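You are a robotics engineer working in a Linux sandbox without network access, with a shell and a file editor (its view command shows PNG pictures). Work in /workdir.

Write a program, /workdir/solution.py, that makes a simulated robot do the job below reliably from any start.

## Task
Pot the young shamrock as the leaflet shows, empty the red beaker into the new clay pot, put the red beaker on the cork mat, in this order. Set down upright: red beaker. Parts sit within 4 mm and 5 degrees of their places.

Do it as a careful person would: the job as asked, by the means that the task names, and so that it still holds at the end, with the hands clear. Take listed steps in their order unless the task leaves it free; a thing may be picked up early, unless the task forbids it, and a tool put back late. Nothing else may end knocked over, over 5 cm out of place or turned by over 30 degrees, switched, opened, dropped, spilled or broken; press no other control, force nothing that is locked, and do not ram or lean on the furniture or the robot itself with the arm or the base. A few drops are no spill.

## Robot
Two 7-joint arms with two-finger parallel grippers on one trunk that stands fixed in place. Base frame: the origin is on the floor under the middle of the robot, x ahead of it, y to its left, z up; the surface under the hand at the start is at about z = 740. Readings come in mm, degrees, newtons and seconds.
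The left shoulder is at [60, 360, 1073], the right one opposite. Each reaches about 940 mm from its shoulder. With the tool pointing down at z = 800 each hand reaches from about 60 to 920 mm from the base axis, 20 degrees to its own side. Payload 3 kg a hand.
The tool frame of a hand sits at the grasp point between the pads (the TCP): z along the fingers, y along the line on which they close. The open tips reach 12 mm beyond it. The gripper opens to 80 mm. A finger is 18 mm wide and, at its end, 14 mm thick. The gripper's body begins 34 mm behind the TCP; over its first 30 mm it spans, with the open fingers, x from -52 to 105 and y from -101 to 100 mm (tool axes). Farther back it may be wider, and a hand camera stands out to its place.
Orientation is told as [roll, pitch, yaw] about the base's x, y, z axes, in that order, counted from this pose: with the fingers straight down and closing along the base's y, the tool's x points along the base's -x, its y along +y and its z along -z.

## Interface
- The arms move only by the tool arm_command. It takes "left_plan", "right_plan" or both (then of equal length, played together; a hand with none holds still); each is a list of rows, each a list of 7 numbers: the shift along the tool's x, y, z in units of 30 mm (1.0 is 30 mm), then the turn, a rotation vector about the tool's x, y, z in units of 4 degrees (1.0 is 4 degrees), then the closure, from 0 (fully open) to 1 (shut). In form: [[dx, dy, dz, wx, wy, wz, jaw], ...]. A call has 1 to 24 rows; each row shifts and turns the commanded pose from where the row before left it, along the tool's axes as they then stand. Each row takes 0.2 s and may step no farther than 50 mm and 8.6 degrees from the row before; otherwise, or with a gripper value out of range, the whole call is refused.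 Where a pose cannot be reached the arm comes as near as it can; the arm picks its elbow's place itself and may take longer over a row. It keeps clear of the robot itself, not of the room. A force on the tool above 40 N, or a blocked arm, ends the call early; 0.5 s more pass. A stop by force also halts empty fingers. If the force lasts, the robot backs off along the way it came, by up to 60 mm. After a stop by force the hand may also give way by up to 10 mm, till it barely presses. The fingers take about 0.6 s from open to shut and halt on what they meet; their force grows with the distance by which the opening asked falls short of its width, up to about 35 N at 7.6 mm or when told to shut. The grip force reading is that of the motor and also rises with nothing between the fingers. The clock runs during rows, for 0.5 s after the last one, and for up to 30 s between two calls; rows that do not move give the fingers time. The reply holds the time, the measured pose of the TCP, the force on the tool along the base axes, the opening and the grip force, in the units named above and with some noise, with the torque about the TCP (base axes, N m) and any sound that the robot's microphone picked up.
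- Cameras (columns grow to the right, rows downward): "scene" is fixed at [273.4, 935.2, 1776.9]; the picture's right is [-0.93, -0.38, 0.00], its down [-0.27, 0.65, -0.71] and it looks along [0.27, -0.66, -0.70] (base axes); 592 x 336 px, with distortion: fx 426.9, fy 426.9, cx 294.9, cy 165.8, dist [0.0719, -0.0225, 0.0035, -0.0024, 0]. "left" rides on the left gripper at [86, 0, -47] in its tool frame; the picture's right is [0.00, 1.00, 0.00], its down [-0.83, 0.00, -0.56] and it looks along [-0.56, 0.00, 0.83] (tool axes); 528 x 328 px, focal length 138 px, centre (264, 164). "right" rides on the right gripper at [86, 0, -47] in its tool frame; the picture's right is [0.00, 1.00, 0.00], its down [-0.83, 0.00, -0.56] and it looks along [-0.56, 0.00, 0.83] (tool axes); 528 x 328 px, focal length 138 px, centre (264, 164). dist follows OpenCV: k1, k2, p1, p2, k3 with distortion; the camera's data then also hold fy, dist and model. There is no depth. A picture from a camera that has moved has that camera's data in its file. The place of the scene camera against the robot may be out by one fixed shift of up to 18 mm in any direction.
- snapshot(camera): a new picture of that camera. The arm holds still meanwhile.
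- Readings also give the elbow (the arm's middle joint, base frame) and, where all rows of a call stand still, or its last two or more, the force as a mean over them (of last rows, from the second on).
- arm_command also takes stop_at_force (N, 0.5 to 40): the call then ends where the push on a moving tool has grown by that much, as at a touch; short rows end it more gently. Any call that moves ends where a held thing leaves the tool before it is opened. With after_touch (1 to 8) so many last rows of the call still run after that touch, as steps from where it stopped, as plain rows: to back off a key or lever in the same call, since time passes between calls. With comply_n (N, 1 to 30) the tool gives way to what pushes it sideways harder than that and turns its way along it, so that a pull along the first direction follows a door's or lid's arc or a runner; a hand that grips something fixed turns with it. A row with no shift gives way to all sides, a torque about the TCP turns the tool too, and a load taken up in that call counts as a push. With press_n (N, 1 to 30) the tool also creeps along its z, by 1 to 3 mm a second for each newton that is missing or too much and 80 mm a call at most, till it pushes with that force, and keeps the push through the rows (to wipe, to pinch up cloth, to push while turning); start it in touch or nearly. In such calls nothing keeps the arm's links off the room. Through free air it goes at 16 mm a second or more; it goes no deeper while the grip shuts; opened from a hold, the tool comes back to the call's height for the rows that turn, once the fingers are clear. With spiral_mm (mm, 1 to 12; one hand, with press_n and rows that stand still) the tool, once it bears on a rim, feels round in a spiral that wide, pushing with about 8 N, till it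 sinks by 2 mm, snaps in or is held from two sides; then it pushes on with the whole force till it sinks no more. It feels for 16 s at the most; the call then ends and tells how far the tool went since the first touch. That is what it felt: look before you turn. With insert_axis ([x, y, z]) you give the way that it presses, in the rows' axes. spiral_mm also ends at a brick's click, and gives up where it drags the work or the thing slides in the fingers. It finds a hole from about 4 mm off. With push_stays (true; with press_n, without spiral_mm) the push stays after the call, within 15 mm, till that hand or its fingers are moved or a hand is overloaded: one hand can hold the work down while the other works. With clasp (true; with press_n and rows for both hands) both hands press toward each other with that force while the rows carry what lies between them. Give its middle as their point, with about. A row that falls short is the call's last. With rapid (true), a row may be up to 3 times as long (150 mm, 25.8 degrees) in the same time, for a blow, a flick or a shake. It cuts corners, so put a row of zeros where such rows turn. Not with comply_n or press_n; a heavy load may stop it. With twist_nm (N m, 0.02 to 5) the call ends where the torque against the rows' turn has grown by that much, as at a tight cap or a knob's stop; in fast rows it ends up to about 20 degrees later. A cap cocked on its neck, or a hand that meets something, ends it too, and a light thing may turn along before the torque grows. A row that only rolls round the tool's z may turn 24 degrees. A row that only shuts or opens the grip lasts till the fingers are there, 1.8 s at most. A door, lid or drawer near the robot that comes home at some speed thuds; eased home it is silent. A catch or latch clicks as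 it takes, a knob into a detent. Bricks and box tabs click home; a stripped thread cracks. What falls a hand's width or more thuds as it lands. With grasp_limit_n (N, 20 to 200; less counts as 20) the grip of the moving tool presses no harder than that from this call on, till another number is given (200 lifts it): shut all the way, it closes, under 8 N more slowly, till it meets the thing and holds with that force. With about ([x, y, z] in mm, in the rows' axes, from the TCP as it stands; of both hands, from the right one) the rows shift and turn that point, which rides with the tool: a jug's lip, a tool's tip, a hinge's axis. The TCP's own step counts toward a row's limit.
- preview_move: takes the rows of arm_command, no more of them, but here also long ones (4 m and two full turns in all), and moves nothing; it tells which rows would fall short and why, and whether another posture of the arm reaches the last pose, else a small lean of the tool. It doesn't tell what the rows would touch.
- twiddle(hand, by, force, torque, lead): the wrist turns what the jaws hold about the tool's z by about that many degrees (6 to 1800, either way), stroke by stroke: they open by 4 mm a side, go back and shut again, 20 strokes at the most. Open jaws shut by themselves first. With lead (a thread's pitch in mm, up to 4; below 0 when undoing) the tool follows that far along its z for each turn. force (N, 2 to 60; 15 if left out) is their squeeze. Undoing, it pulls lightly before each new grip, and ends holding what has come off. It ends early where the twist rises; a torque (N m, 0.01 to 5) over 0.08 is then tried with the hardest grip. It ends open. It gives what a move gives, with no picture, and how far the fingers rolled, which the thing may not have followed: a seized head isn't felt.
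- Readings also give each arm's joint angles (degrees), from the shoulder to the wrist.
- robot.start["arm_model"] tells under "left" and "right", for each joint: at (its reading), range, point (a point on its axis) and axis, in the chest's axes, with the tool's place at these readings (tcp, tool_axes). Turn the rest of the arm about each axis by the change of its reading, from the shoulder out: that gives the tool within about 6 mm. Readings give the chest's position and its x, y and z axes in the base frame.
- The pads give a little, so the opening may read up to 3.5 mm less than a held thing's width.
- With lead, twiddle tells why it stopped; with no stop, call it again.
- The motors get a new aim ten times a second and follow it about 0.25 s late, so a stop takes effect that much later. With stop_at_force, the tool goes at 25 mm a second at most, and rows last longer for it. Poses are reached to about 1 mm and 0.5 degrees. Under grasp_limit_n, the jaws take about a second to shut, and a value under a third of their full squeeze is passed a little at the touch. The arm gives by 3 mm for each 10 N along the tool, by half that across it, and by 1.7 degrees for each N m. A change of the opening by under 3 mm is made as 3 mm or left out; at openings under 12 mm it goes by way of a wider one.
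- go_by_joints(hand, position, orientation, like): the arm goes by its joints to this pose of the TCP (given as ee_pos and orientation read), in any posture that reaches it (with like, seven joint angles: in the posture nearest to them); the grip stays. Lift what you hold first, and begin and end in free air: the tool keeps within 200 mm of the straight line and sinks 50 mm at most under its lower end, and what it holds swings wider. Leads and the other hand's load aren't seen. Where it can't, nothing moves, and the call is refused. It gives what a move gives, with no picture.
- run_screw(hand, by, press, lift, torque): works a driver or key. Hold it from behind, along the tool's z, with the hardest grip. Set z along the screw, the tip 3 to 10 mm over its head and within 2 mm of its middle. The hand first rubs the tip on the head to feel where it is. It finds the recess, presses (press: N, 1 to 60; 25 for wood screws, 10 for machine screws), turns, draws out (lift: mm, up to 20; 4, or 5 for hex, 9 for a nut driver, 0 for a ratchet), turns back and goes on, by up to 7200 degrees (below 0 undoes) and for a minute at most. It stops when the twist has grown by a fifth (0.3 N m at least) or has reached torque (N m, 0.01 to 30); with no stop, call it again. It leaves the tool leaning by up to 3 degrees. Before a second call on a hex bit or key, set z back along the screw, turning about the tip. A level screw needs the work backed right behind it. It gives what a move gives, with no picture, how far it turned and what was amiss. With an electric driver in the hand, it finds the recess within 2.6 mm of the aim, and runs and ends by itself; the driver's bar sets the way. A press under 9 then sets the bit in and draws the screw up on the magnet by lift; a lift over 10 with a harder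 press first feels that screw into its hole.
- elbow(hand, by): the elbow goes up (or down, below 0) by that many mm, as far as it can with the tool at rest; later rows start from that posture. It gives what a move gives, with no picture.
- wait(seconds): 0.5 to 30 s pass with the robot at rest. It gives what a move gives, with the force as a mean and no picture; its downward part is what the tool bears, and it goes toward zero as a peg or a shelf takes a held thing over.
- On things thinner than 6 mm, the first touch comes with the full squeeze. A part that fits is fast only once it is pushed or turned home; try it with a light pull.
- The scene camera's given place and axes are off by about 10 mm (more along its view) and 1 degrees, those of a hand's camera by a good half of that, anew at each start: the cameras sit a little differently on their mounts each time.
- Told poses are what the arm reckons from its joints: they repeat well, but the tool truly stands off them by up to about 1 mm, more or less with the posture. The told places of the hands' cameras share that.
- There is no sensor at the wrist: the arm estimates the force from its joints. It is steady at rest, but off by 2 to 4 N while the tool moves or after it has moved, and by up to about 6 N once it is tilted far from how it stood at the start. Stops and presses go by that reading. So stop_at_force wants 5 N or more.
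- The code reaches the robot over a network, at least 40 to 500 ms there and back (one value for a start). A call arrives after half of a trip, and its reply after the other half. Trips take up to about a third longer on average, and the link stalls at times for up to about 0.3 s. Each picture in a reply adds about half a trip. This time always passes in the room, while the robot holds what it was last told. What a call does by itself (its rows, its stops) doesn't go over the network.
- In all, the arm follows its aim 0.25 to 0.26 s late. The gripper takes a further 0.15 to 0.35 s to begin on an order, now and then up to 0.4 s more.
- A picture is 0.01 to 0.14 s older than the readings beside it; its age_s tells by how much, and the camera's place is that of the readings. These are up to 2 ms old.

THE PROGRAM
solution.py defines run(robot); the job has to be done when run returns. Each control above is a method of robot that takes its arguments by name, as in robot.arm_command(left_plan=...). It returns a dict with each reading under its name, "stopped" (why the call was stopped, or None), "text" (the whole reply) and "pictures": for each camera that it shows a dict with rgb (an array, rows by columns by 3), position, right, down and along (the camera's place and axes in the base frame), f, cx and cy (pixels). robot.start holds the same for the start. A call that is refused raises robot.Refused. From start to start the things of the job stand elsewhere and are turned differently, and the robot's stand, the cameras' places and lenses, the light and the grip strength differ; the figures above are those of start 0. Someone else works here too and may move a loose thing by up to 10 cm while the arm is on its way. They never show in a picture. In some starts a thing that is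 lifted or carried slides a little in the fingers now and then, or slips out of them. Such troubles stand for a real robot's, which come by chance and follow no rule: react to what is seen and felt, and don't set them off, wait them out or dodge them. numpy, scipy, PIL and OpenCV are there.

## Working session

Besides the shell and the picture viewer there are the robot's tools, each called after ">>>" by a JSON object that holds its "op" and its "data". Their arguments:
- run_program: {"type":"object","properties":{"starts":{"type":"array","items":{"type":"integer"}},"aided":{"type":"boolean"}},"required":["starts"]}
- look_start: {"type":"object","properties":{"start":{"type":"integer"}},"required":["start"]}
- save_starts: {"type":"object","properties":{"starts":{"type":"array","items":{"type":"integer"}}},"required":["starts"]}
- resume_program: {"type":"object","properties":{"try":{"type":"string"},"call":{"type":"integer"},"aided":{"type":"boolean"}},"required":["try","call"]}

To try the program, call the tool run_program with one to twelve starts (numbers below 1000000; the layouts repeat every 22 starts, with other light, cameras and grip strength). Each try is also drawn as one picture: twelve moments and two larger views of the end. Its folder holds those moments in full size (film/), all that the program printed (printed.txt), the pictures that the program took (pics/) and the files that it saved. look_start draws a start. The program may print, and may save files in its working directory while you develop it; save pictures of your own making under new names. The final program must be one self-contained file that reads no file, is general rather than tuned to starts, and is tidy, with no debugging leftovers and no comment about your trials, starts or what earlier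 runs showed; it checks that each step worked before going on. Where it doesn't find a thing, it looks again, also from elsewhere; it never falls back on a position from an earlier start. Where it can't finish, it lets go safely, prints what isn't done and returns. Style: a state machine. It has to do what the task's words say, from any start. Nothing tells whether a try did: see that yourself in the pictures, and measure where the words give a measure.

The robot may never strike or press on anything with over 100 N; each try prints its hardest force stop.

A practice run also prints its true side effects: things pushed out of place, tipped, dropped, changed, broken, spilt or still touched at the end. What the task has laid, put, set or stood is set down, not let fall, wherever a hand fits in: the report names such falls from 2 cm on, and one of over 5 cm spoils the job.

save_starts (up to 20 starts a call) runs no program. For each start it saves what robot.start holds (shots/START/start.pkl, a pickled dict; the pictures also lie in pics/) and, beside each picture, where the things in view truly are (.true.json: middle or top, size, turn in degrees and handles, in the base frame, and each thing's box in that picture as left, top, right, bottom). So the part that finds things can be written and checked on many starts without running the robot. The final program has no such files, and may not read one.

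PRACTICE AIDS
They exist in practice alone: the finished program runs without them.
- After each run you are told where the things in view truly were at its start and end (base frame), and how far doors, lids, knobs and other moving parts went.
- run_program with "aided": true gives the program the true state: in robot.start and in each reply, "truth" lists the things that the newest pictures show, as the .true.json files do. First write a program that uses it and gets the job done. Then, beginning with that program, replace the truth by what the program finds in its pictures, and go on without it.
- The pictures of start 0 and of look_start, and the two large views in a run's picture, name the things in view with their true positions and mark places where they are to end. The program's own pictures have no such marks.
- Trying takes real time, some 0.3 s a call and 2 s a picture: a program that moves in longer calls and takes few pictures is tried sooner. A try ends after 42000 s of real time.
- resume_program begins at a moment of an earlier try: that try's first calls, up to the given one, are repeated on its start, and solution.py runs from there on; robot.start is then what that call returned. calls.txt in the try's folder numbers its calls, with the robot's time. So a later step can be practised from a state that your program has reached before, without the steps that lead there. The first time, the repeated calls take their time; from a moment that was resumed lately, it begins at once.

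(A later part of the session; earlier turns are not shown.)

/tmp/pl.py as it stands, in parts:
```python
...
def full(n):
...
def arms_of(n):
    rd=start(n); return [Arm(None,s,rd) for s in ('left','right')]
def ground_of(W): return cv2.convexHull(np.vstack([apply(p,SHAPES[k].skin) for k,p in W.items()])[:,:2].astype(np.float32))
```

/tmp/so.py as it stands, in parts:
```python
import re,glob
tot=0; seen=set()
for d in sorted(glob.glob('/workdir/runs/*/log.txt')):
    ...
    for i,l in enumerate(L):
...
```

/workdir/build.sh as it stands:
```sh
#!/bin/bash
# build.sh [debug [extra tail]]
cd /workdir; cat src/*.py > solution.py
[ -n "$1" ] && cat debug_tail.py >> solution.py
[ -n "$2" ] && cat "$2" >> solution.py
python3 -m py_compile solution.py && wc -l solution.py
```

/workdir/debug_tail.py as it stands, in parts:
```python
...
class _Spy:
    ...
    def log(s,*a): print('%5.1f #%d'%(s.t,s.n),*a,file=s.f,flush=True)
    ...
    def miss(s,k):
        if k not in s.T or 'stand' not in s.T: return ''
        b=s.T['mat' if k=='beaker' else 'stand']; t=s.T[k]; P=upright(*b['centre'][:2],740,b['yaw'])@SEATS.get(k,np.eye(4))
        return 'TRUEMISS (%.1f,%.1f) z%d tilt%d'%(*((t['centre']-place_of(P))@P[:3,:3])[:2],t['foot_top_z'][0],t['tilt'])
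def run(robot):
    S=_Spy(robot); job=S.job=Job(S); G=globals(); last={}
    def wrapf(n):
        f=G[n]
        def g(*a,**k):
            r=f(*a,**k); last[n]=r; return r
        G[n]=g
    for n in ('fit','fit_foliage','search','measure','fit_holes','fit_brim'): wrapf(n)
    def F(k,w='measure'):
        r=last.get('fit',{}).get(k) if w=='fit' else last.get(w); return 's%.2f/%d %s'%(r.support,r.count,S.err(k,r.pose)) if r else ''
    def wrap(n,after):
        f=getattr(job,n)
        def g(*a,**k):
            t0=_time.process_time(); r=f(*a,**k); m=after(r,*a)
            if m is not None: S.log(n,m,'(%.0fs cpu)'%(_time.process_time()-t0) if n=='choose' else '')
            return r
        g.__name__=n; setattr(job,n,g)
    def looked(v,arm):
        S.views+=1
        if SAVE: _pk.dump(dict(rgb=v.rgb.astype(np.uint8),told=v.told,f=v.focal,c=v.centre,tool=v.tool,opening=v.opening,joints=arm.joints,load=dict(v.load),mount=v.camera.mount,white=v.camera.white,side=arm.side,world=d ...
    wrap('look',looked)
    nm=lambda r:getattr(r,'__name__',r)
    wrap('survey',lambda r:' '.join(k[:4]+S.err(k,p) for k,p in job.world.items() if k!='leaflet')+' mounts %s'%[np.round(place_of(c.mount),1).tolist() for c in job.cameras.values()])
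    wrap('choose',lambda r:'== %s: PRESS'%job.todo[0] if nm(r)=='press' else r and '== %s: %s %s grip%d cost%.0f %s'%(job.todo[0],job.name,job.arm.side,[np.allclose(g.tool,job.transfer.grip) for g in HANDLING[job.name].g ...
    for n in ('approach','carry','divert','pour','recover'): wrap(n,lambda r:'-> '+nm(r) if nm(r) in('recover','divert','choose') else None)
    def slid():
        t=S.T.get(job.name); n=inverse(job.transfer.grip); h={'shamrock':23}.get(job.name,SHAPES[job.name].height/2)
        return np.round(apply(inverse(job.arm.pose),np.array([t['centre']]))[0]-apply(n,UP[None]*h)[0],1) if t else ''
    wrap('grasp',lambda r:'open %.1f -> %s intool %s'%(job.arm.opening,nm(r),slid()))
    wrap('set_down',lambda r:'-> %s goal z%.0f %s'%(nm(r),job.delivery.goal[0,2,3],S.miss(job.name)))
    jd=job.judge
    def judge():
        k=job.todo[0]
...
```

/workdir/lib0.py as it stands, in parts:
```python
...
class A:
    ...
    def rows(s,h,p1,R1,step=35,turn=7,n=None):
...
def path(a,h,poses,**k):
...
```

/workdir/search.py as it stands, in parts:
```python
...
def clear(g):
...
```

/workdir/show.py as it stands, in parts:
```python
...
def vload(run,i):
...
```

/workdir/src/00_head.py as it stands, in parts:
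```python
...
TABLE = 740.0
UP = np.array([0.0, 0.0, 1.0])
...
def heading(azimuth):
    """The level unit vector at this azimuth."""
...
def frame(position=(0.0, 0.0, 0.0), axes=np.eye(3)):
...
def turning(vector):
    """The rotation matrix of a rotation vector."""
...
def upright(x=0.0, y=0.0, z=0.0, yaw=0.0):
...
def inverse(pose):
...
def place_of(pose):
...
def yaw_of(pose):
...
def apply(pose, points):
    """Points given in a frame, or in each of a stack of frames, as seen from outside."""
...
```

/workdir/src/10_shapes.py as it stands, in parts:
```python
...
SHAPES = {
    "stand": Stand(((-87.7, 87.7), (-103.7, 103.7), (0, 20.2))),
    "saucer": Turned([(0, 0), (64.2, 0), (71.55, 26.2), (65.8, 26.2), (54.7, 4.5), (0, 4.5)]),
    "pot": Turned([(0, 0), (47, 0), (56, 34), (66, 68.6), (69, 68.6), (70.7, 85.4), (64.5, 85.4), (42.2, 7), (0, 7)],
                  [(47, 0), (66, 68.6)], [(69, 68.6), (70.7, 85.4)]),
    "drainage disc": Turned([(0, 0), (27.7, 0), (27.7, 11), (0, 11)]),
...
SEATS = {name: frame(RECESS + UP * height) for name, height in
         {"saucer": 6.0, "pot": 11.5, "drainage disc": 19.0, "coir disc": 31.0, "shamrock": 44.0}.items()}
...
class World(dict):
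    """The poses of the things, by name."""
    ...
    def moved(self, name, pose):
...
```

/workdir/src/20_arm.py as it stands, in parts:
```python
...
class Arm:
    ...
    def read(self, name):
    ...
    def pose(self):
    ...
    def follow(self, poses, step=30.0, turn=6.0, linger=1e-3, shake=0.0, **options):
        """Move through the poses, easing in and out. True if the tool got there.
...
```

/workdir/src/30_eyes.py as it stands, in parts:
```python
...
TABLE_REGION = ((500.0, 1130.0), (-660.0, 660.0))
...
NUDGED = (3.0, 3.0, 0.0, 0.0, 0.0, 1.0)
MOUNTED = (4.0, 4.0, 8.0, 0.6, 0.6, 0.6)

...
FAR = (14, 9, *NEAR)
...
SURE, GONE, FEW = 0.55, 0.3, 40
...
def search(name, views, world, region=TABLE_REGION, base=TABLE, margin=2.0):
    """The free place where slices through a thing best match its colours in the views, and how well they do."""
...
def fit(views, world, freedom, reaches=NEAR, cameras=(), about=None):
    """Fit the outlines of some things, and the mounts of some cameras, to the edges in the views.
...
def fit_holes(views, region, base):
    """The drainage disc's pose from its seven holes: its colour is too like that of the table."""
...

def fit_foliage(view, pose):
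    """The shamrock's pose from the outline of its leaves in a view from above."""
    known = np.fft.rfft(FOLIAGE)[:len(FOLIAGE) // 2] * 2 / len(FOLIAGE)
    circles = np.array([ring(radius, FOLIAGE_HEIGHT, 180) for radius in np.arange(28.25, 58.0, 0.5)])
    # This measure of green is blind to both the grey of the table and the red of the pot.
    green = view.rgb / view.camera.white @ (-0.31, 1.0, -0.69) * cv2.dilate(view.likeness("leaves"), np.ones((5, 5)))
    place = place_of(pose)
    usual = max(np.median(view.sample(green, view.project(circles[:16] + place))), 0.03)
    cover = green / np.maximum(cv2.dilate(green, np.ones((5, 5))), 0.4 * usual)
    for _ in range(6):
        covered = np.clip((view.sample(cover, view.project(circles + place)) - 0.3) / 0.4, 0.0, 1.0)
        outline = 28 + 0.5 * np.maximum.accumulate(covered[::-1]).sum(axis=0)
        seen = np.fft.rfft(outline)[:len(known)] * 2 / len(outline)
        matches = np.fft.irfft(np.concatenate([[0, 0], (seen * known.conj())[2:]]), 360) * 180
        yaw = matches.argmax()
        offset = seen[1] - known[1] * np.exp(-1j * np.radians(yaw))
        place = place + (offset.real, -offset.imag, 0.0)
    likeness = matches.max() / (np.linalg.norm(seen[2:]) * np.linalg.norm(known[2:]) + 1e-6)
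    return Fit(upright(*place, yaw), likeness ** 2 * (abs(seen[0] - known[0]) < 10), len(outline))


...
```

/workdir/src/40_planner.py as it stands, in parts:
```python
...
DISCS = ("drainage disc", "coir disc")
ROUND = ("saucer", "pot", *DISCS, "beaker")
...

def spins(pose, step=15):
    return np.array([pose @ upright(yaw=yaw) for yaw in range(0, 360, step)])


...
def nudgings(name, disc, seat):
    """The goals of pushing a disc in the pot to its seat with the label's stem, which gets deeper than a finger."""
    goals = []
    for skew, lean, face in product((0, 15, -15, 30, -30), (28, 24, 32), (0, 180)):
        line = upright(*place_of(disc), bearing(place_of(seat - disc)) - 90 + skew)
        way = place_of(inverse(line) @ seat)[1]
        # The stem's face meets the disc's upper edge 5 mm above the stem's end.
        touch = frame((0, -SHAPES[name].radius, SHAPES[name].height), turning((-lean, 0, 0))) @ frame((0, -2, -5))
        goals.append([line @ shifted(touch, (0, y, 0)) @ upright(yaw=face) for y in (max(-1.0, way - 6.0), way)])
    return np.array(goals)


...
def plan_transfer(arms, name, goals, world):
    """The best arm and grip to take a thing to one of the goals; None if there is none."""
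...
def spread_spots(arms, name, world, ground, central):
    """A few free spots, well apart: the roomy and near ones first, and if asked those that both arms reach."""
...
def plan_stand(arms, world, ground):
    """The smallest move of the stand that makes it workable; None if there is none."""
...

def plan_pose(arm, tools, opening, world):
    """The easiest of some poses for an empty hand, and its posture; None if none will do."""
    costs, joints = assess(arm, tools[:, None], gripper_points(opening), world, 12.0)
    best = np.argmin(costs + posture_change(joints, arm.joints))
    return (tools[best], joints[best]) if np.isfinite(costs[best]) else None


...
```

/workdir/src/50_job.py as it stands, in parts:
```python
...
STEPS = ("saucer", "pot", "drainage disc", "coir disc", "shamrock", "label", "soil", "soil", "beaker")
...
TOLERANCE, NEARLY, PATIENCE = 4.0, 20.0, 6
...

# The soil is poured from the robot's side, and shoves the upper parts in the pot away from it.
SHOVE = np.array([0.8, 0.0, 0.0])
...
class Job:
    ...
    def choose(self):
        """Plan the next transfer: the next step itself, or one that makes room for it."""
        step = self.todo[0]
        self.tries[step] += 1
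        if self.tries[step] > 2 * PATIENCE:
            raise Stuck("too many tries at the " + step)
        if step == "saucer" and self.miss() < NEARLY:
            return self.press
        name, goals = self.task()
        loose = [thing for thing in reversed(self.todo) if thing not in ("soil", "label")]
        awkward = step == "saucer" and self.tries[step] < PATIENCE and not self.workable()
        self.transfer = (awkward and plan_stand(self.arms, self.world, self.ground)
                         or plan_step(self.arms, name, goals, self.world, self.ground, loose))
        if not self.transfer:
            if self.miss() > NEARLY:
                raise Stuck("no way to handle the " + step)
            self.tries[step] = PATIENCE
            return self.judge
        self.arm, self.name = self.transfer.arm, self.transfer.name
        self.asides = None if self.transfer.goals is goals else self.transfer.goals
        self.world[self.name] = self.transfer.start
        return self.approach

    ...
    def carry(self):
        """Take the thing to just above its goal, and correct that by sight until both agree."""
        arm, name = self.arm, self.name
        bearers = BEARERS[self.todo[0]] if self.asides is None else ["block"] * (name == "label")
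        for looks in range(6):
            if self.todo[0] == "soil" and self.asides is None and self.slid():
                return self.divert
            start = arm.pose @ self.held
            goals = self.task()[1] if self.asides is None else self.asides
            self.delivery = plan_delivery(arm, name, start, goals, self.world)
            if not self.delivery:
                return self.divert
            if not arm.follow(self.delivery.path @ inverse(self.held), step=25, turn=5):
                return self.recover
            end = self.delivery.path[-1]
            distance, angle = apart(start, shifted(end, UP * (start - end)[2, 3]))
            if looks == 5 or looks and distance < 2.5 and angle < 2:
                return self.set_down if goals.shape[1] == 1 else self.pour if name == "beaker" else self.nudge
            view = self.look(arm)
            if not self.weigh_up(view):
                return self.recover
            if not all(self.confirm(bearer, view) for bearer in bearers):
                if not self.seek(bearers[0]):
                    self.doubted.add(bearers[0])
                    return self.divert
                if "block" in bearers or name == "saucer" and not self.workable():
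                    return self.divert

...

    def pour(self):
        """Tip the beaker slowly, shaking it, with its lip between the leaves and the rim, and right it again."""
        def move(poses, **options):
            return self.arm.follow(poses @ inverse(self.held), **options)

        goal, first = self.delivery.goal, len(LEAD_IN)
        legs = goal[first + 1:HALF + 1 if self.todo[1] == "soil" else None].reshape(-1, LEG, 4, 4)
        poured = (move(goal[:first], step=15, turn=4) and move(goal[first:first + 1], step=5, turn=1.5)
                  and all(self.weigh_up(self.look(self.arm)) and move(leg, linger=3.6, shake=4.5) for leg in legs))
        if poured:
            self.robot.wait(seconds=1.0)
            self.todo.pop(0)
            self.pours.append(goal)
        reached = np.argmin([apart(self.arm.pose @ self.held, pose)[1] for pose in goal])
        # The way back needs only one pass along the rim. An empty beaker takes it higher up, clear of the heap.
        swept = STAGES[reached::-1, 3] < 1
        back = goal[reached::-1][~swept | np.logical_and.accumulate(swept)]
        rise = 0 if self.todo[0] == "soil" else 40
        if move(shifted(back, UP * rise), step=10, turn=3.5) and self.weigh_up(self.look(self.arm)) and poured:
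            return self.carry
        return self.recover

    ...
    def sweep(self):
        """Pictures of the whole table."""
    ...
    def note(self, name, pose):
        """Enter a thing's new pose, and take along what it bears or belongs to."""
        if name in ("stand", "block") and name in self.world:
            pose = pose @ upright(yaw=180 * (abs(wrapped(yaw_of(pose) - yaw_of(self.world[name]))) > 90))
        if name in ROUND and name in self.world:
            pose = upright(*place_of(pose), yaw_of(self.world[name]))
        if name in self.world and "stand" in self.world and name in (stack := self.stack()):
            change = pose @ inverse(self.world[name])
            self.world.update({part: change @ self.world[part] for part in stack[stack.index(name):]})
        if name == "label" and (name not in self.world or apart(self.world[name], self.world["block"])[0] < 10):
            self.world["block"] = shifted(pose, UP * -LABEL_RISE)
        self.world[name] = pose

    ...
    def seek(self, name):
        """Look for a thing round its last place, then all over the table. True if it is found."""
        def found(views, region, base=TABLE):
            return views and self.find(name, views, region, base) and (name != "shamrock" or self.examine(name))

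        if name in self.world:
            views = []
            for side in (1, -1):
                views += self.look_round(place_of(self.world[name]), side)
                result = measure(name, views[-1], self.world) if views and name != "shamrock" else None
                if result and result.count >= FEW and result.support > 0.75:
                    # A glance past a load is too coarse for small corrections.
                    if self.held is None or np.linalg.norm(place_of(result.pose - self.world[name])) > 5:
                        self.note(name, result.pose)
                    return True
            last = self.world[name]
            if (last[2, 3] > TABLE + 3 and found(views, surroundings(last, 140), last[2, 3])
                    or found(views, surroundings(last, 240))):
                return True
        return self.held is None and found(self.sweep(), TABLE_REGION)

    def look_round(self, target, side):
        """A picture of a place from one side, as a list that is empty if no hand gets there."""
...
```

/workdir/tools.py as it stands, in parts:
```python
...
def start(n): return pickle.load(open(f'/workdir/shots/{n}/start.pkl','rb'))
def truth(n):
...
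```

View /workdir/tmp/a.png

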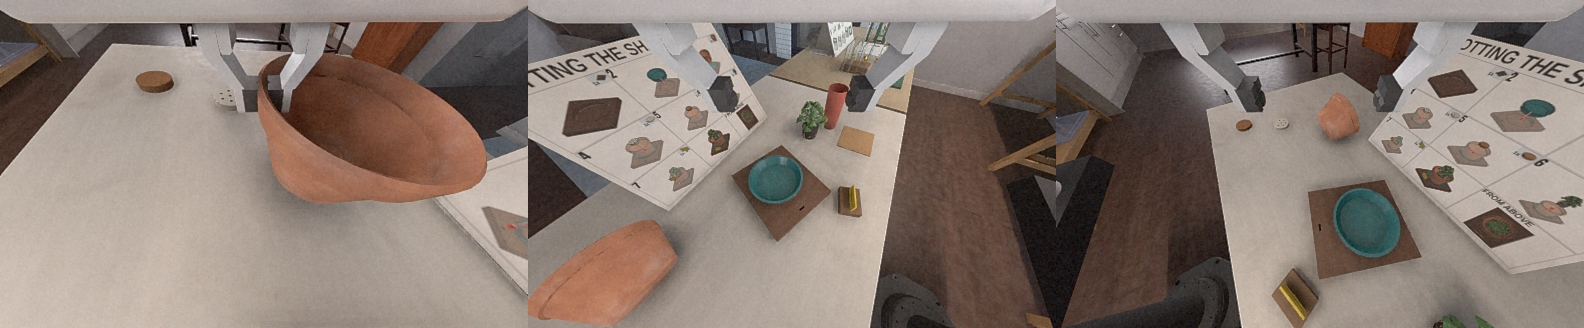

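```bash
cd /workdir; sed -n 1,43p src/30_eyes.py; sed -n 100,138p src/30_eyes.py; sed -n 213,249p src/30_eyes.py; sed -n 307,324p src/30_eyes.py; sed -n 17,38p src/10_shapes.py; sed -n 58,80p src/10_shapes.py; sed -n 104,137p src/10_shapes.py
```

```text
# ------------------------------------------------------------------------------------------------------ vision

# Spans of hue, saturation and brightness, all from logarithms of the colour against that of the table top.
ANY = (-999.0, 999.0)
COLOURS = {
    "stand": ((20, 42), (0.17, 0.45), (-2.2, -0.35)),
    "wood": ((10, 55), (0.07, 0.6), ANY),
    "saucer": ((174, 200), (0.17, 9.0), ANY),
    "glaze": ((150, 215), (0.06, 9.0), ANY),
    "pot": ((21, 37), (0.38, 9.0), ANY),
    "lit clay": ((15, 42), (0.22, 9.0), (-0.45, 9.0)),
    "drainage disc": ((28, 80), (0.027, 0.13), (-1.3, 9.0)),
    "pale": (ANY, (-1.0, 0.25), (-1.3, 9.0)),
    "coir disc": ((39, 52), (0.42, 0.85), ANY),
    "shamrock": (ANY, (-1.0, 0.25), (-9.0, -0.7)),
    "black": (ANY, ANY, (-9.0, -2.2)),
    "leaves": ((108, 150), (0.2, 9.0), ANY),
    "label": ((71, 92), (0.45, 9.0), ANY),
    "block": ((38, 57), (0.18, 0.46), (-2.0, -0.38)),
    "beaker": ((0, 19), (0.36, 9.0), ANY),
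    "mat": ((50, 63), (0.29, 0.5), (-0.8, 0.3)),
    "leaflet": (ANY, (-1.0, 0.3), (-0.3, 9.0)),
}

# What tells the inside of an outline from the outside, where that is not just the thing's colour against white.
TONES = {"stand": {"wood": 1}, "saucer": {"glaze": 1}, "pot": {"pot": 1, "lit clay": 1, "leaflet": -0.5},
         "drainage disc": {"drainage disc": 0.5, "pale": 0.5},
         "shamrock": {"shamrock": 1, "black": 1, "leaves": 1, "leaflet": -0.5}}

# How each thing is searched for: the colour and height of slices through it, and the turns to try.
SEARCHES = {
    "saucer": ([("saucer", 25)], [0]),
    "pot": ([("pot", 10), ("pot", 45), ("pot", 84)], [0]),
    "beaker": ([("beaker", 10), ("beaker", 70), ("beaker", 135)], [0]),
    "stand": ([("stand", 20)], range(0, 180, 5)),
    "mat": ([("mat", 5)], range(0, 90, 5)),
    "shamrock": ([("shamrock", 8), ("leaves", 80), ("leaves", 100)], [0]),
    "label": ([("label", 22), ("label", 40)], range(-180, 0, 8)),
    "leaflet": ([("leaflet", 130), ("leaflet", 180), ("leaflet", 230)], range(-114, -65, 3)),
    "coir disc": ([("coir disc", 12)], [0]),
    "block": ([("block", 21)], range(0, 180, 8)),
}
TABLE_REGION = ((500.0, 1130.0), (-660.0, 660.0))
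        return np.clip(local[..., :2] / np.maximum(local[..., 2:], 1e-3) * self.focal + self.centre, -2e4, 2e4)

    def likeness(self, colour, softness=1.0):
        """How much each pixel looks like a colour, from 0 to 1."""
        if (colour, softness) not in self.maps:
            rgb = cv2.GaussianBlur(self.rgb, (0, 0), 0.6) / self.camera.white
            red, green, blue = np.moveaxis(np.log(rgb + 0.02), -1, 0)
            hue = (np.degrees(np.arctan2(green - blue, red - green)) + 90) % 360 - 90
            features = hue, np.hypot(green - blue, red - green), np.log(rgb.mean(axis=-1) + 0.02)
            result = np.ones_like(hue)
            for feature, (low, high), soft in zip(features, COLOURS[colour], (5.0, 0.008 + 0.12 * features[1], 0.2)):
                result *= np.clip(0.5 + np.minimum(feature - low, high - feature) / (soft * softness), 0.0, 1.0)
            self.maps[colour, softness] = result.astype(np.float32)
        return self.maps[colour, softness]

    def unhidden(self, margin, subject=None):
        """1 where the own gripper, grown by a margin, and its load, unless that is the subject, hide nothing."""
        mask = np.ones(self.rgb.shape[:2], np.float32)
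        solids = [apply(self.tool, corners(np.array(box) + (-margin, margin)))
                  for box in fingers(self.opening) + [((-20, 20), (-100, 100), (-40, -34))]]
        solids += [apply(pose, SHAPES[name].skin) for name, pose in self.load.without(subject).items()]
        for solid in solids:
            cv2.fillConvexPoly(mask, cv2.convexHull(np.rint(self.project(solid)).astype(np.int32)), 0.0)
        return mask

    @staticmethod
    def sample(image, pixels):
        return map_coordinates(image, [pixels[..., 1], pixels[..., 0]], order=1)

    def in_sight(self, points, world):
        """Whether no thing stands between each point and the camera."""
        lengths = np.minimum(np.arange(3.0, 300.0, 3.0), np.linalg.norm(self.eye - points, axis=1)[:, None])
        rays = points[:, None] + unit(self.eye - points)[:, None] * lengths[..., None]
        return world.distance(rays, 2.0, table=False).min(axis=1, initial=2.0) > 0.5

    def shown(self, points, world):
        """The pixels of those points that nothing hides."""
        pixels = self.project(points)
        return pixels[(self.sample(self.unhidden(2), pixels) > 0.99) & self.in_sight(points, world)]


def search(name, views, world, region=TABLE_REGION, base=TABLE, margin=2.0):
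    """The free place where slices through a thing best match its colours in the views, and how well they do."""
    slices, yaws = SEARCHES[name]
    shape, cell = SHAPES[name], 8.0 if name == "leaflet" else 3.0
    grid = grid_of(region, cell)
    half = int(shape.radius / cell) + 8
    local = grid_of([(-half * cell, (half + 0.5) * cell)] * 2, cell)
    scores = np.zeros((len(yaws),) + grid.shape[:2], np.float32)
    for colour, height in slices:
        points = raised(grid, base + height)
        total, weight = np.zeros(grid.shape[:2], np.float32), np.zeros(grid.shape[:2], np.float32)
        for view in views:
            pixels = view.project(points).astype(np.float32)
            trust = cv2.remap(view.unhidden(margin), pixels, None, cv2.INTER_LINEAR)
            trust *= (300 / np.linalg.norm(points - view.eye, axis=-1)) ** 2
            total += trust * cv2.remap(view.likeness(colour), pixels, None, cv2.INTER_LINEAR)
            weight += trust
        plan = total / (weight + 0.05)
        for score, yaw in zip(scores, yaws):
            section = raised(local, height) @ turning(UP * yaw)
            solid = shape.distance(section) < cell * 0.6
            inside = cv2.fillConvexPoly(np.zeros(solid.shape, np.uint8), cv2.convexHull(
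                cv2.findNonZero(solid.astype(np.uint8))), 1)
            gap = cv2.distanceTransform(1 - inside, cv2.DIST_L2, 3)
            around = (gap > 1.5) & (gap < 5)
            if name == "leaflet":
                # Only the ends of a board tell it from what lies before and behind it.
                around &= np.abs(section[..., 0]) > 215
                inside[np.abs(section[..., 0]) < 165] = 0
            kernel = inside / inside.sum() - 0.7 * around / around.sum()
            score += cv2.filter2D(plan, -1, kernel.astype(np.float32), borderType=cv2.BORDER_CONSTANT) / len(slices)
    scores[:, world.without(name, "mat", "block").distance(raised(grid, base + 10), 30.0, table=False) < 8] = 0
    turn, row, column = np.unravel_index(scores.argmax(), scores.shape)
    return upright(*grid[row, column], base, yaws[turn]), float(scores.max())



def fit_holes(views, region, base):
    """The drainage disc's pose from its seven holes: its colour is too like that of the table."""
    grid, patch = grid_of(region, 1.0), raised(grid_of([(-19, 20)] * 2, 1.0), 0)
    fits = []
    for view in views:
        pixels = view.project(raised(grid, base + SHAPES["drainage disc"].height)).astype(np.float32)
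        plan = np.log(cv2.remap(view.rgb[..., 1], pixels, None, cv2.INTER_LINEAR) + 5)
        spread = np.sqrt(np.abs(cv2.blur(plan ** 2, (39, 39)) - cv2.blur(plan, (39, 39)) ** 2) + 1e-4)
        for yaw in range(0, 60, 6):
            holes = np.exp(-np.sum((patch[..., None, :] - apply(upright(yaw=yaw), HOLES)) ** 2, axis=-1) / 7).sum(-1)
            match = cv2.filter2D(plan, -1, (holes.mean() - holes) / (holes.std() * holes.size)) / spread
            place = np.average(grid.reshape(-1, 2), axis=0, weights=np.exp(40 * (match - match.max())).ravel())
            fits.append(Fit(upright(*place, base), float(match.max()), match.size))
    return max(fits, key=lambda each: each.support)




class Turned:
    """A round solid, given by its half section (radius, z); each hull lists the circles of a convex part of it."""
    SCALE, SIZE, FLOOR = 2, 400, 200

    def __init__(self, section, *hulls):
        section = np.array(section, float)
        solid = np.zeros((self.SIZE * self.SCALE,) * 2, np.uint8)
        cv2.fillPoly(solid, [np.rint((section + (0, self.FLOOR)) * self.SCALE).astype(np.int32)], 1)
        outside, inside = (cv2.distanceTransform(m, cv2.DIST_L2, cv2.DIST_MASK_PRECISE) for m in (1 - solid, solid))
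        self.field = (outside - inside) / self.SCALE
        self.hulls = [np.vstack([ring(*circle) for circle in hull]) for hull in hulls or [section]]
        self.skin = np.vstack([ring(r, z, int(r / 2) + 1) for r, z in section])
        self.radius, self.height = section.max(axis=0)

    def distance(self, points):
        cells = np.stack([points[..., 2] + self.FLOOR, np.hypot(points[..., 0], points[..., 1])]) * self.SCALE
        rows, columns = np.clip(np.rint(cells).astype(int), 0, len(self.field) - 1)
        return self.field[rows, columns]


        return np.maximum(super().distance(points), -recess)


SHAPES = {
    "stand": Stand(((-87.7, 87.7), (-103.7, 103.7), (0, 20.2))),
    "saucer": Turned([(0, 0), (64.2, 0), (71.55, 26.2), (65.8, 26.2), (54.7, 4.5), (0, 4.5)]),
    "pot": Turned([(0, 0), (47, 0), (56, 34), (66, 68.6), (69, 68.6), (70.7, 85.4), (64.5, 85.4), (42.2, 7), (0, 7)],
                  [(47, 0), (66, 68.6)], [(69, 68.6), (70.7, 85.4)]),
    "drainage disc": Turned([(0, 0), (27.7, 0), (27.7, 11), (0, 11)]),
    "coir disc": Turned([(0, 0), (27.7, 0), (27.7, 12), (0, 12)]),
    "shamrock": Turned([(0, 0), (22, 0), (27.5, 46), (48, 62), (48, 80), (42, 90), (29, 110), (16, 121), (0, 128)],
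                       [(22.4, 0), (24.1, 5), (26.3, 18), (27.2, 32), (27.2, 40), (24.7, 46)]),
    "label": Boxes(((-27.7, 27.7), (-2, 2), (14, 43.4)), ((-7, 7), (-2, 2), (0, 14))),
    "block": Boxes(((-34, 34), (-25, 25), (0, 21))),
    "beaker": Turned([(0, 0), (25.8, 0), (26.7, 35), (27.6, 70), (28.5, 105), (29.4, 139.7), (27, 139.7), (23, 4),
                      (0, 4)]),
    "mat": Boxes(((-54.8, 54.8), (-54.8, 54.8), (0, 5))),
    "leaflet": Boxes(((-210, 210), (0, 4), (0, 297)), lean=-27.0),
}

# The places of the parts in the stand's frame, and how far the label's foot is above that of its block.
SLOT = np.array([0.0, -87.5, 21.0])
RECESS = np.array([0.0, 16.0, 0.0])
class World(dict):
    """The poses of the things, by name."""

    def without(self, *names):
        return World({name: pose for name, pose in self.items() if name not in names})

    def moved(self, name, pose):
        return World({**self, name: pose})

    def distance(self, points, limit=60.0, table=True):
        """How far the points are from the nearest thing or the table, up to a limit."""
        flat = points.reshape(-1, 3)
        nearest = np.minimum(flat[:, 2] - TABLE, limit) if table else np.full(len(flat), limit)
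        for name, pose in self.items():
            shape = SHAPES[name]
            offset, span = flat - place_of(pose), shape.radius + limit + shape.height * np.hypot(*pose[:2, 2])
            near = (offset[:, 0] ** 2 + offset[:, 1] ** 2 < span ** 2) & (offset[:, 2] < shape.height + span)
            nearest[near] = np.minimum(nearest[near], shape.distance(offset[near] @ pose[:3, :3]))
        return nearest.reshape(points.shape[:-1])

    def clearance(self, poses, points, limit=25.0, table=True):
        """For each pose, the gap that is left round the points that ride with it."""
        return np.concatenate([self.distance(apply(poses[k:k + 200], points), limit, table).min(axis=1)
                               for k in range(0, len(poses), 200)])

    def settled(self, name, pose):
        """Where a thing comes to stand if it sinks straight down from a pose."""
        heights = np.append(np.arange(pose[2, 3] + 3, TABLE, -0.5), TABLE)
        sunk = np.array([upright(*place_of(pose)[:2], z, yaw_of(pose)) for z in heights])
        foot = SHAPES[name].skin[SHAPES[name].skin[:, 2] < 1] / 2
        blocked = self.without(name).clearance(sunk, foot, table=False) < 0
        return sunk[np.append(blocked[1:], True).argmax()]
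```

```bash
cd /workdir; cat > /tmp/x_slip.py <<'EOF'
import random as _rd
WHO=("saucer","pot","drainage disc","coir disc","shamrock"); LAST="label"; TIMES=1
def HOOK(job,S):
    rng=_rd.Random(int(abs(S.start.get('left_ee_pos',[1])[0]*1000))); left=Counter({k:TIMES for k in WHO}); st={'at':None}
    for arm in job.arms:
        def mk(arm):
            cmd=arm.command
            def command(rows,**o):
                k=job.name
                if job.held is None or arm.closure!=1 or not left[k] or job.asides is not None or not job.delivery or job.delivery.goal.shape[0]>1 or len(rows)<6 or not st.get('on'): return cmd(rows,**o)
                if st['at'] is None:
                    P=place_of(np.concatenate([[arm.pose@job.held],job.delivery.path,job.delivery.goal])); L=np.linalg.norm(np.diff(P,axis=0),axis=1).sum(); st['at']=rng.uniform(.1,.97)*L; st['L']=L; st['f']=st['at']/L
                for i,r in enumerate(rows):
                    st['at']-=30*np.linalg.norm(r[:3])
                    if st['at']<0:
                        w=1-(arm.opening+14)/80; rows=[list(x) for x in rows[:i+2]]
                        for x in rows[max(0,i-2):]: x[6]=w
                        cmd(rows); cmd([[0.]*6+[w]]*3); arm.slipped=True; arm.readings['stopped']='slip'; left[k]-=1; st['at']=None
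                        S.wait(seconds=2.); t=S.T[k]; S.log('SLIP',k,'f%.2f'%st['f'],'from z%.0f'%(arm.pose@job.held)[2,3],'went %.0f'%np.linalg.norm((t['centre']-place_of(arm.pose@job.held))[:2]),t['centre'],S.miss(k)); return
                return cmd(rows,**o)
            arm.command=command
        mk(arm)
    ca=job.carry
    def carry():
        job.delivery=None; st['on']=True; return ca()
    carry.__name__='carry'; job.carry=carry
    ch=job.choose
    def choose():
        st['on']=False; st['at']=None
        if job.todo[0]==LAST: job.todo=[]; return None
        try: return ch()
        except Stuck as e: return skip(e)
    choose.__name__='choose'; job.choose=choose
    def skip(e):
        S.log('FAIL',job.todo[0],e,S.T[job.todo[0]]['centre'],S.miss(job.todo[0]))
        if job.todo[0] not in DISCS: raise e
        k=job.todo.pop(0); job.world[k]=job.world['stand']@SEATS[k]; job.doubted.clear(); return job.choose
    lo=job.locate
    def locate():
        try: return lo()
        except Stuck as e: return skip(e)
    locate.__name__='locate'; job.locate=locate
    global PATIENCE; PATIENCE=4
AFTER=False
EOF
./build.sh debug /tmp/x_slip.py
```

```text
1902 solution.py
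```

>>> {"op": "run_program", "data": {"starts": [355,356], "aided": true}}

```text
start 355: the program ran to its end; ended at 461 s after 268 calls; force stops 0; side effects: none; picture: runs/126_start355/film.png
truly, at the start (base frame, mm): wooden pot stand middle [741.0, 20.0, 750.0], turned -89.0 degrees; yellow name label middle [632.0, -127.0, 769.0], turned -100.0 degrees; glazed saucer middle [639.0, 271.0, 753.0], turned -81.0 degrees; new clay pot middle [852.0, 247.0, 783.0], turned -76.0 degrees; drainage disc middle [782.0, 441.0, 746.0], turned -102.0 degrees; coir disc middle [615.0, 434.0, 747.0], turned 7.0 degrees; young shamrock middle [670.0, -422.0, 763.0], turned 180.0 degrees; red beaker middle [753.0, -165.0, 810.0], turned 157.0 degrees; cork mat top [625.0, -265.0, 745.0], turned -118.0 degrees; fifth young leaf tuft middle [655.0, -400.0, 834.0], turned to 0.0 degrees (shut -45.0, open 60.0); fourth young leaf tuft middle [686.0, -401.0, 836.0], turned to 0.0 degrees (shut -45.0, open 60.0); third young leaf tuft middle [695.0, -429.0, 838.0], turned to 0.0 degrees (shut -45.0, open 60.0); first young leaf tuft middle [642.0, -430.0, 830.0], turned to 0.0 degrees (shut -45.0, open 60.0); second young leaf tuft middle [670.0, -450.0, 834.0], turned to 0.0 degrees (shut -45.0, open 60.0)
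truly, at the end (base frame, mm): wooden pot stand middle [741.0, 20.0, 750.0], turned -89.0 degrees; yellow name label middle [632.0, -127.0, 769.0], turned -100.0 degrees; glazed saucer middle [758.0, 21.0, 759.0], turned -124.0 degrees; new clay pot middle [758.0, 20.0, 795.0], turned -70.0 degrees; young shamrock middle [757.0, 20.0, 807.0], turned 100.0 degrees; red beaker middle [753.0, -165.0, 810.0], turned 157.0 degrees; cork mat top [625.0, -265.0, 745.0], turned -118.0 degrees
truly, parts that move: fifth young leaf tuft turns from -45 (shut) to 60 (open) degrees: 0 at the start, -34.6 to 0.1 on the way, -0.6 at the end; fourth young leaf tuft turns from -45 (shut) to 60 (open) degrees: 0 at the start, -12.6 to 0 on the way, -0.1 at the end; third young leaf tuft turns from -45 (shut) to 60 (open) degrees: 0 at the start, -1 to 14.6 on the way, 0.2 at the end; first young leaf tuft turns from -45 (shut) to 60 (open) degrees: 0 at the start, -1.7 to 0.7 on the way, -0.7 at the end; second young leaf tuft turns from -45 (shut) to 60 (open) degrees: 0 at the start, -21 to 6.4 on the way, -0.6 at the end

start 356: the program ran to its end; ended at 209 s after 114 calls; force stops 1, the hardest at 40 N; side effects: none; picture: runs/126_start356/film.png
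truly, at the start (base frame, mm): wooden pot stand middle [677.0, 42.0, 750.0], turned -63.0 degrees; yellow name label middle [623.0, -138.0, 769.0], turned -99.0 degrees; glazed saucer middle [651.0, 270.0, 753.0], turned -168.0 degrees; new clay pot middle [854.0, 396.0, 783.0], turned 87.0 degrees; drainage disc middle [583.0, 439.0, 746.0], turned -116.0 degrees; coir disc middle [717.0, 411.0, 747.0], turned 50.0 degrees; young shamrock middle [745.0, -314.0, 763.0], turned 125.0 degrees; red beaker middle [787.0, -162.0, 810.0], turned 85.0 degrees; cork mat top [589.0, -290.0, 745.0], turned -87.0 degrees; first young leaf tuft middle [722.0, -296.0, 830.0], turned to 0.0 degrees (shut -45.0, open 60.0); second young leaf tuft middle [723.0, -330.0, 834.0], turned to 0.0 degrees (shut -45.0, open 60.0); fifth young leaf tuft middle [754.0, -288.0, 834.0], turned to 0.0 degrees (shut -45.0, open 60.0); third young leaf tuft middle [754.0, -338.0, 838.0], turned to 0.0 degrees (shut -45.0, open 60.0); fourth young leaf tuft middle [772.0, -314.0, 836.0], turned to 0.0 degrees (shut -45.0, open 60.0); little label block middle [623.0, -138.0, 750.0], turned -99.0 degrees; cork mat middle [589.0, -290.0, 743.0], turned -87.0 degrees
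truly, at the end (base frame, mm): wooden pot stand middle [677.0, 42.0, 750.0], turned -63.0 degrees; yellow name label middle [623.0, -138.0, 769.0], turned -99.0 degrees; glazed saucer middle [692.0, 50.0, 759.0], turned 148.0 degrees; new clay pot middle [759.0, 169.0, 796.0], turned 69.0 degrees; drainage disc middle [583.0, 439.0, 746.0], turned -116.0 degrees; coir disc middle [717.0, 411.0, 747.0], turned 50.0 degrees; young shamrock middle [745.0, -314.0, 763.0], turned 125.0 degrees; red beaker middle [787.0, -162.0, 810.0], turned 85.0 degrees; cork mat top [589.0, -290.0, 745.0], turned -87.0 degrees; second young leaf tuft middle [723.0, -330.0, 834.0], turned to 0.0 degrees (shut -45.0, open 60.0)
truly, parts that move: first young leaf tuft turns from -45 (shut) to 60 (open) degrees: 0 at the start, 0 to 0 on the way, 0 at the end; second young leaf tuft turns from -45 (shut) to 60 (open) degrees: 0 at the start, 0 to 0 on the way, 0 at the end; fifth young leaf tuft turns from -45 (shut) to 60 (open) degrees: 0 at the start, 0 to 0 on the way, 0 at the end; third young leaf tuft turns from -45 (shut) to 60 (open) degrees: 0 at the start, 0 to 0 on the way, 0 at the end; fourth young leaf tuft turns from -45 (shut) to 60 (open) degrees: 0 at the start, 0 to 0 on the way, 0 at the end
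Stopped: cannot find the pot
pot: not done
drainage disc: not done
coir disc: not done
shamrock: not done
label: not done
soil: not done
beaker: not done
```

```bash
cd /workdir; grep -hE "SLIP|FAIL|STOP|END" runs/126_start*/log.txt | sed -E 's/TRUEMISS //g; s/ tilt0//g' | cut -c1-140; grep -A12 "SLIP pot" runs/126_start356/log.txt | cut -c1-140
```

```text
106.6 #59 SLIP pot f0.20 from z799 went 51 [839.0, 220.0, 783.0] (-198.3,85.5) z740
160.2 #94    STOP arm_command stopped in row 13 (left hand): the held thing left the tool; the commanded pose is now the
164.4 #96 SLIP drainage disc f0.63 from z835 went 44 [775.0, 246.0, 746.0] (-225.4,21.9) z740
249.1 #145 SLIP coir disc f0.15 from z766 went 75 [629.0, 383.0, 747.0] (-364.9,-121.6) z740
406.0 #231 SLIP shamrock f0.92 from z807 went 10 [750.0, 14.0, 810.0] (6.2,-7.1) z782 tilt8
461.4 #268 END todo [] [] sauc (-0.7,1.0) z746 pot (0.3,1.0) z752 drai (-0.7,0.0) z759 coir (2.2,-3.0) z771 sham (0.3,-0.0) z784 labe (145.1
 81.8 #41 SLIP saucer f0.20 from z784 went 56 [657.0, 249.0, 754.0] (-193.5,60.2) z740
125.8 #66    STOP arm_command stopped in row 3 (left hand): the force on the tool passed its limit at 40 N (the readings
159.7 #84 SLIP pot f0.68 from z799 went 105 [759.0, 169.0, 796.0] (-75.9,114.7) z720 tilt21
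205.0 #112 FAIL pot cannot find the pot [759.0, 169.0, 796.0] (-75.9,114.7) z720 tilt21
209.2 #114 END todo ['pot', 'drainage disc', 'coir disc', 'shamrock', 'label', 'soil', 'soil', 'beaker'] [] sauc (-0.3,1.0) z746 pot (-75.9,
159.7 #84 SLIP pot f0.68 from z799 went 105 [759.0, 169.0, 796.0] TRUEMISS (-75.9,114.7) z720 tilt21
159.7 #84 carry -> recover 
166.9 #90 find v29 pot False 0.65 s0.38/175 e(-2.1,-0.0,-2.2 t0/21) 
166.9 #90 find v29 pot False 0.63 s0.36/173 e(3.4,3.3,-13.3 t0/21) 
205.0 #112 find v39 pot False 0.60 s0.29/1039 e(3.5,3.8,-13.3 t0/21) 
205.0 #112 seek v39 pot False e(-53.0,-90.5,-2.2 t0/21) 
205.0 #112 FAIL pot cannot find the pot [759.0, 169.0, 796.0] TRUEMISS (-75.9,114.7) z720 tilt21
209.2 #114 END todo ['pot', 'drainage disc', 'coir disc', 'shamrock', 'label', 'soil', 'soil', 'beaker'] [] sauc (-0.3,1.0) z746 tilt0 pot (
```

```bash
cd /workdir; cat > /tmp/e.py <<'EOF'
import sys; sys.path.insert(0,'/workdir'); from ed import *
sub('src/30_eyes.py','''MOUNTED = (''','''TUMBLED = (20.0, 20.0, 20.0, 20.0, 20.0, 0.0)
MOUNTED = (''','''def fit_foliage(view, pose):''','''def fit_tumbled(name, views, world, place):
    """The pose of a round thing that leans on something near a place, or lies there on its side."""
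    fits = []
    for tilt, azimuth in product((15, 70), range(0, 360, 30)):
        skin = SHAPES[name].skin @ turning(-tilt * heading(azimuth))
        pose = frame(place - (*skin[:, :2].mean(axis=0), skin[:, 2].min()), turning(tilt * heading(azimuth)))
        fits.append(fit(views, world.moved(name, pose), {name: TUMBLED}, FAR[:2] + FAR)[name])
    return max(fits, key=lambda each: each.support * (each.count >= FEW))


def fit_foliage(view, pose):''')
sub('src/50_job.py','''            pose = upright(*place_of(pose), yaw_of(self.world[name]))
''','''            pose = pose @ upright(yaw=yaw_of(self.world[name]) - yaw_of(pose))
''','''        return self.held is None and found(self.sweep(), TABLE_REGION)
''','''        return self.held is None and (found(views := self.sweep(), TABLE_REGION) or self.seek_tumbled(name, views))

    def seek_tumbled(self, name, views):
        """Look closely at the likeliest place of a round thing that does not stand level. True if it is found."""
        if name not in ROUND:
            return False
        place = place_of(fit_holes(views, TABLE_REGION, TABLE).pose if name == "drainage disc"
                         else search(name, views, World())[0])
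        views = self.look_round(place, 1) + self.look_round(place, -1)
        result = views and fit_tumbled(name, views, self.world, place)
        if result and result.support > SURE:
            self.world[name] = result.pose
        return result and result.support > SURE
''')
EOF
python3 /tmp/e.py; ./build.sh; cat > /tmp/tb.py <<'EOF'
import sys,time; sys.path.insert(0,'/workdir')
from show import *
def go(r,k,sw,cl):
    S=[vload(r,str(i)) for i in sw]; C=[vload(r,str(i)) for i in cl]; w=S[-1].world; t=S[-1].truth[k]
    p,sc=search(k,S,World()) if k[0]!='d' else fit_holes(S,TABLE_REGION,TABLE)[:2]; t0=time.time(); f=fit_tumbled(k,C,w,place_of(p))
    print(r,k,'blob',np.round(place_of(p)-t['centre'])[:2],'%.2f'%sc,'s%.2f/%d'%f[1:],np.round(apply(f.pose,UP[None]*SHAPES[k].height/2)[0]-t['centre'],1),'tilt %.0f/%d'%(np.degrees(np.arccos(f.pose[2,2])),t['tilt']),'%.0fs'%(time.time()-t0))
if __name__=='__main__':
    go('126_start356','pot',range(30,40),(28,29)); go('125_start345','pot',range(30,40),(30,32,34))
EOF
python3 /tmp/tb.py
```

```text
1765 solution.py
126_start356 pot blob [2. 2.] 0.60 s0.98/195 [ 1.4  0.2 -0.9] tilt 21/21 2s
125_start345 pot blob [29. -1.] 0.48 s0.95/209 [ 0.8 -0.7 -0.1] tilt 71/72 2s
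```

```bash
cd /workdir; cat > /tmp/e.py <<'EOF'
import sys; sys.path.insert(0,'/workdir'); from ed import *
sub('src/40_planner.py','max(-1.0, way - 6.0)','-1.0','''def plan_pose(arm''','''def plan_dump(arms, world, ground):
    """The transfer that lays the pot over on a free spot, with the hand on top, and draws it from under the discs."""
    def stage(tilt, shift):
        axes = turning((0, -tilt, 0))
        return frame((shift, 0, 8 - (SHAPES["pot"].skin @ axes[2]).min()), axes)

    swing = np.array([stage(*row) for row in DUMP])
    goals = [pose @ swing for spot in spread_spots(arms, "pot", world, ground, False) for pose in spins(frame(spot))]
    return goals and plan_transfer(arms, "pot", np.array(goals), world)


def plan_pose(arm''','''

def spins(pose''','''
# The tilts of the pot while discs are shaken out of it, and how far its foot is from where they come to lie.
DUMP = ((0, 0), (25, 20), (50, 40), (75, 55), (85, 60), (100, 90), (100, 140))


def spins(pose''')
sub('src/50_job.py','''        self.transfer = (awkward and plan_stand(self.arms, self.world, self.ground)
''','''        cramped = step in DISCS and CRAMPED[0] < self.miss() < CRAMPED[1]
        self.transfer = (awkward and plan_stand(self.arms, self.world, self.ground)
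                         or cramped and plan_dump(self.arms, self.world, self.ground)
''','''                return self.set_down if goals.shape[1] == 1 else self.pour if name == "beaker" else self.nudge
''','''                uses = {"label": self.nudge, "pot": self.dump, "beaker": self.pour}
                return self.set_down if goals.shape[1] == 1 else uses[name]
''','''    def pour(self):''','''    def dump(self):
        """Shake the discs out of the pot onto the table, and start afresh from the pot."""
        tools = self.delivery.goal @ inverse(self.held)
        dumped = self.arm.follow(tools[:-2], step=15, turn=4) and self.arm.follow(tools[-2:], linger=10, shake=4.0)
        for disc in DISCS[:DISCS.index(self.todo[0]) + 1]:
            self.world[disc] = upright(*place_of(self.delivery.goal[0])[:2], TABLE)
            self.doubted.add(disc)
        self.todo, self.asides = list(STEPS[STEPS.index("pot"):]), None
        return self.carry if dumped else self.recover

    def pour(self):''','''# The soil is poured from the robot's side''','''# How far off its place a disc is that lies in the pot, but leaves no room for a nudge between itself and the wall.
CRAMPED = (8.0, 50.0)

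# The soil is poured from the robot's side''')
EOF
python3 /tmp/e.py; ./build.sh; cat > /tmp/dp.py <<'EOF'
exec(open('/tmp/pl.py').read())
for n in range(22):
    W=full(n); arms=arms_of(n); G=ground_of(W); t0=time.time()
    for k in list(SEATS)[:4]: W[k]=W['stand']@SEATS[k]
    T=plan_dump(arms,W,G); print(n,T and '%s%.0f'%(T.arm.side[0],T.cost),'%.0fs'%(time.time()-t0),end=' | ',flush=True)
EOF
python3 /tmp/dp.py; grep -n "examine v" runs/125_start350/log.txt | sed -n 5,7p | cut -c1-90
```

```text
1795 solution.py
0 l5 4s | 1 l5 5s | 2 l4 4s | 3 l4 4s | 4 l4 4s | 5 None 0s | 6 r4 5s | 7 l4 4s | 8 l4 3s | 9 l3 2s | 10 l6 4s | 11 l5 4s | 12 l4 4s | 13 r6 1s | 14 l4 4s | 15 r6 5s | 16 l6 4s | 17 l4 4s | 18 r7 1s | 19 l4 5s | 20 l4 5s | 21 l4 4s | 59:251.4 #108 examine v37 drainage disc True s0.82/3600 e(0.0,-0.9,-0.5) 
74:296.6 #130 examine v43 coir disc True s0.97/98 e(-0.0,-1.3,-0.5) 
94:378.0 #165 examine v50 label True s0.96/54 e(0.8,0.1,-0.3 y1) 
```

```bash
cd /workdir; python3 mkresume.py 125_start350 44 'coir disc' > /tmp/t.py; cat >> /tmp/t.py <<'EOF'
def HOOK(job,S):
    ch=job.choose
    def choose():
        if job.todo[0]=='shamrock': job.todo=[]; return None
        return ch()
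    choose.__name__='choose'; job.choose=choose
AFTER=False
EOF
python3 - <<'EOF'
import sys; sys.path.insert(0,'/workdir'); from ed import *
sub('debug_tail.py',"for n in ('approach','carry','divert','pour','recover')","wrap('dump',lambda r:'DUMPED -> %s %s'%(nm(r),[(S.T[k]['centre'],S.T[k]['tilt']) for k in DISCS]+[np.round(place_of(job.delivery.goal[0]))]))\n    wrap('seek_tumbled',lambda r,k,v:'v%d TUMBLED %s %s %s'%(S.views,k,bool(r),F(k,'fit_tumbled')))\n    for n in ('approach','carry','divert','pour','recover')","'fit_holes','fit_brim')","'fit_holes','fit_brim','fit_tumbled')")
EOF
./build.sh debug /tmp/t.py
```

```text
1937 solution.py
```

>>> {"op": "resume_program", "data": {"try": "125_start350", "call": 130, "aided": true}}

```text
start 350: the program ran to its end; ended at 375 s after 31 calls; force stops 0; side effects: none; picture: runs/127_start350/film.png
truly, at the start (base frame, mm): wooden pot stand middle [770.0, 21.0, 750.0], turned 105.0 degrees; yellow name label middle [630.0, -148.0, 769.0], turned -67.0 degrees; glazed saucer middle [631.0, 239.0, 753.0], turned 103.0 degrees; new clay pot middle [842.0, 262.0, 783.0], turned -101.0 degrees; drainage disc middle [567.0, 405.0, 746.0], turned 18.0 degrees; coir disc middle [695.0, 391.0, 747.0], turned -16.0 degrees; young shamrock middle [827.0, -150.0, 763.0], turned 113.0 degrees; red beaker middle [718.0, -236.0, 810.0], turned 0.0 degrees; cork mat top [608.0, -316.0, 745.0], turned -79.0 degrees; cork mat middle [608.0, -316.0, 743.0], turned -79.0 degrees; little label block middle [630.0, -148.0, 750.0], turned -67.0 degrees
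truly, at the end (base frame, mm): wooden pot stand middle [733.0, 42.0, 750.0], turned 131.0 degrees; yellow name label middle [630.0, -148.0, 769.0], turned -67.0 degrees; glazed saucer middle [720.0, 32.0, 760.0], turned 70.0 degrees; new clay pot middle [720.0, 32.0, 795.0], turned 89.0 degrees; drainage disc middle [563.0, 247.0, 746.0], turned -85.0 degrees; coir disc middle [515.0, 211.0, 747.0], turned -117.0 degrees; young shamrock middle [827.0, -150.0, 763.0], turned 113.0 degrees; red beaker middle [718.0, -236.0, 810.0], turned 0.0 degrees; cork mat top [608.0, -316.0, 745.0], turned -79.0 degrees; little label block middle [630.0, -148.0, 750.0], turned -67.0 degrees; first young leaf tuft middle [808.0, -127.0, 830.0], turned to 0.0 degrees (shut -45.0, open 60.0); cork mat middle [608.0, -316.0, 743.0], turned -79.0 degrees
truly, parts that move: first young leaf tuft turns from -45 (shut) to 60 (open) degrees: 0 at the start, 0 to 0 on the way, 0 at the end; fifth young leaf tuft turns from -45 (shut) to 60 (open) degrees: 0 at the start, 0 to 0 on the way, 0 at the end; second young leaf tuft turns from -45 (shut) to 60 (open) degrees: 0 at the start, 0 to 0 on the way, 0 at the end; third young leaf tuft turns from -45 (shut) to 60 (open) degrees: 0 at the start, 0 to 0 on the way, 0 at the end; fourth young leaf tuft turns from -45 (shut) to 60 (open) degrees: 0 at the start, 0 to 0 on the way, 0 at the end
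a>
    wrap('find',lambda r,k,*a:None if r and job.ground is None else 'v%d %s %s %.2f %s'%(S.views,k,r,last['search'][1],F(k,'fit_holes' if k[0]=='d' else 'fit')))
                                                                                                     ~~~~^^^^^^^^^^
KeyError: 'search'
```

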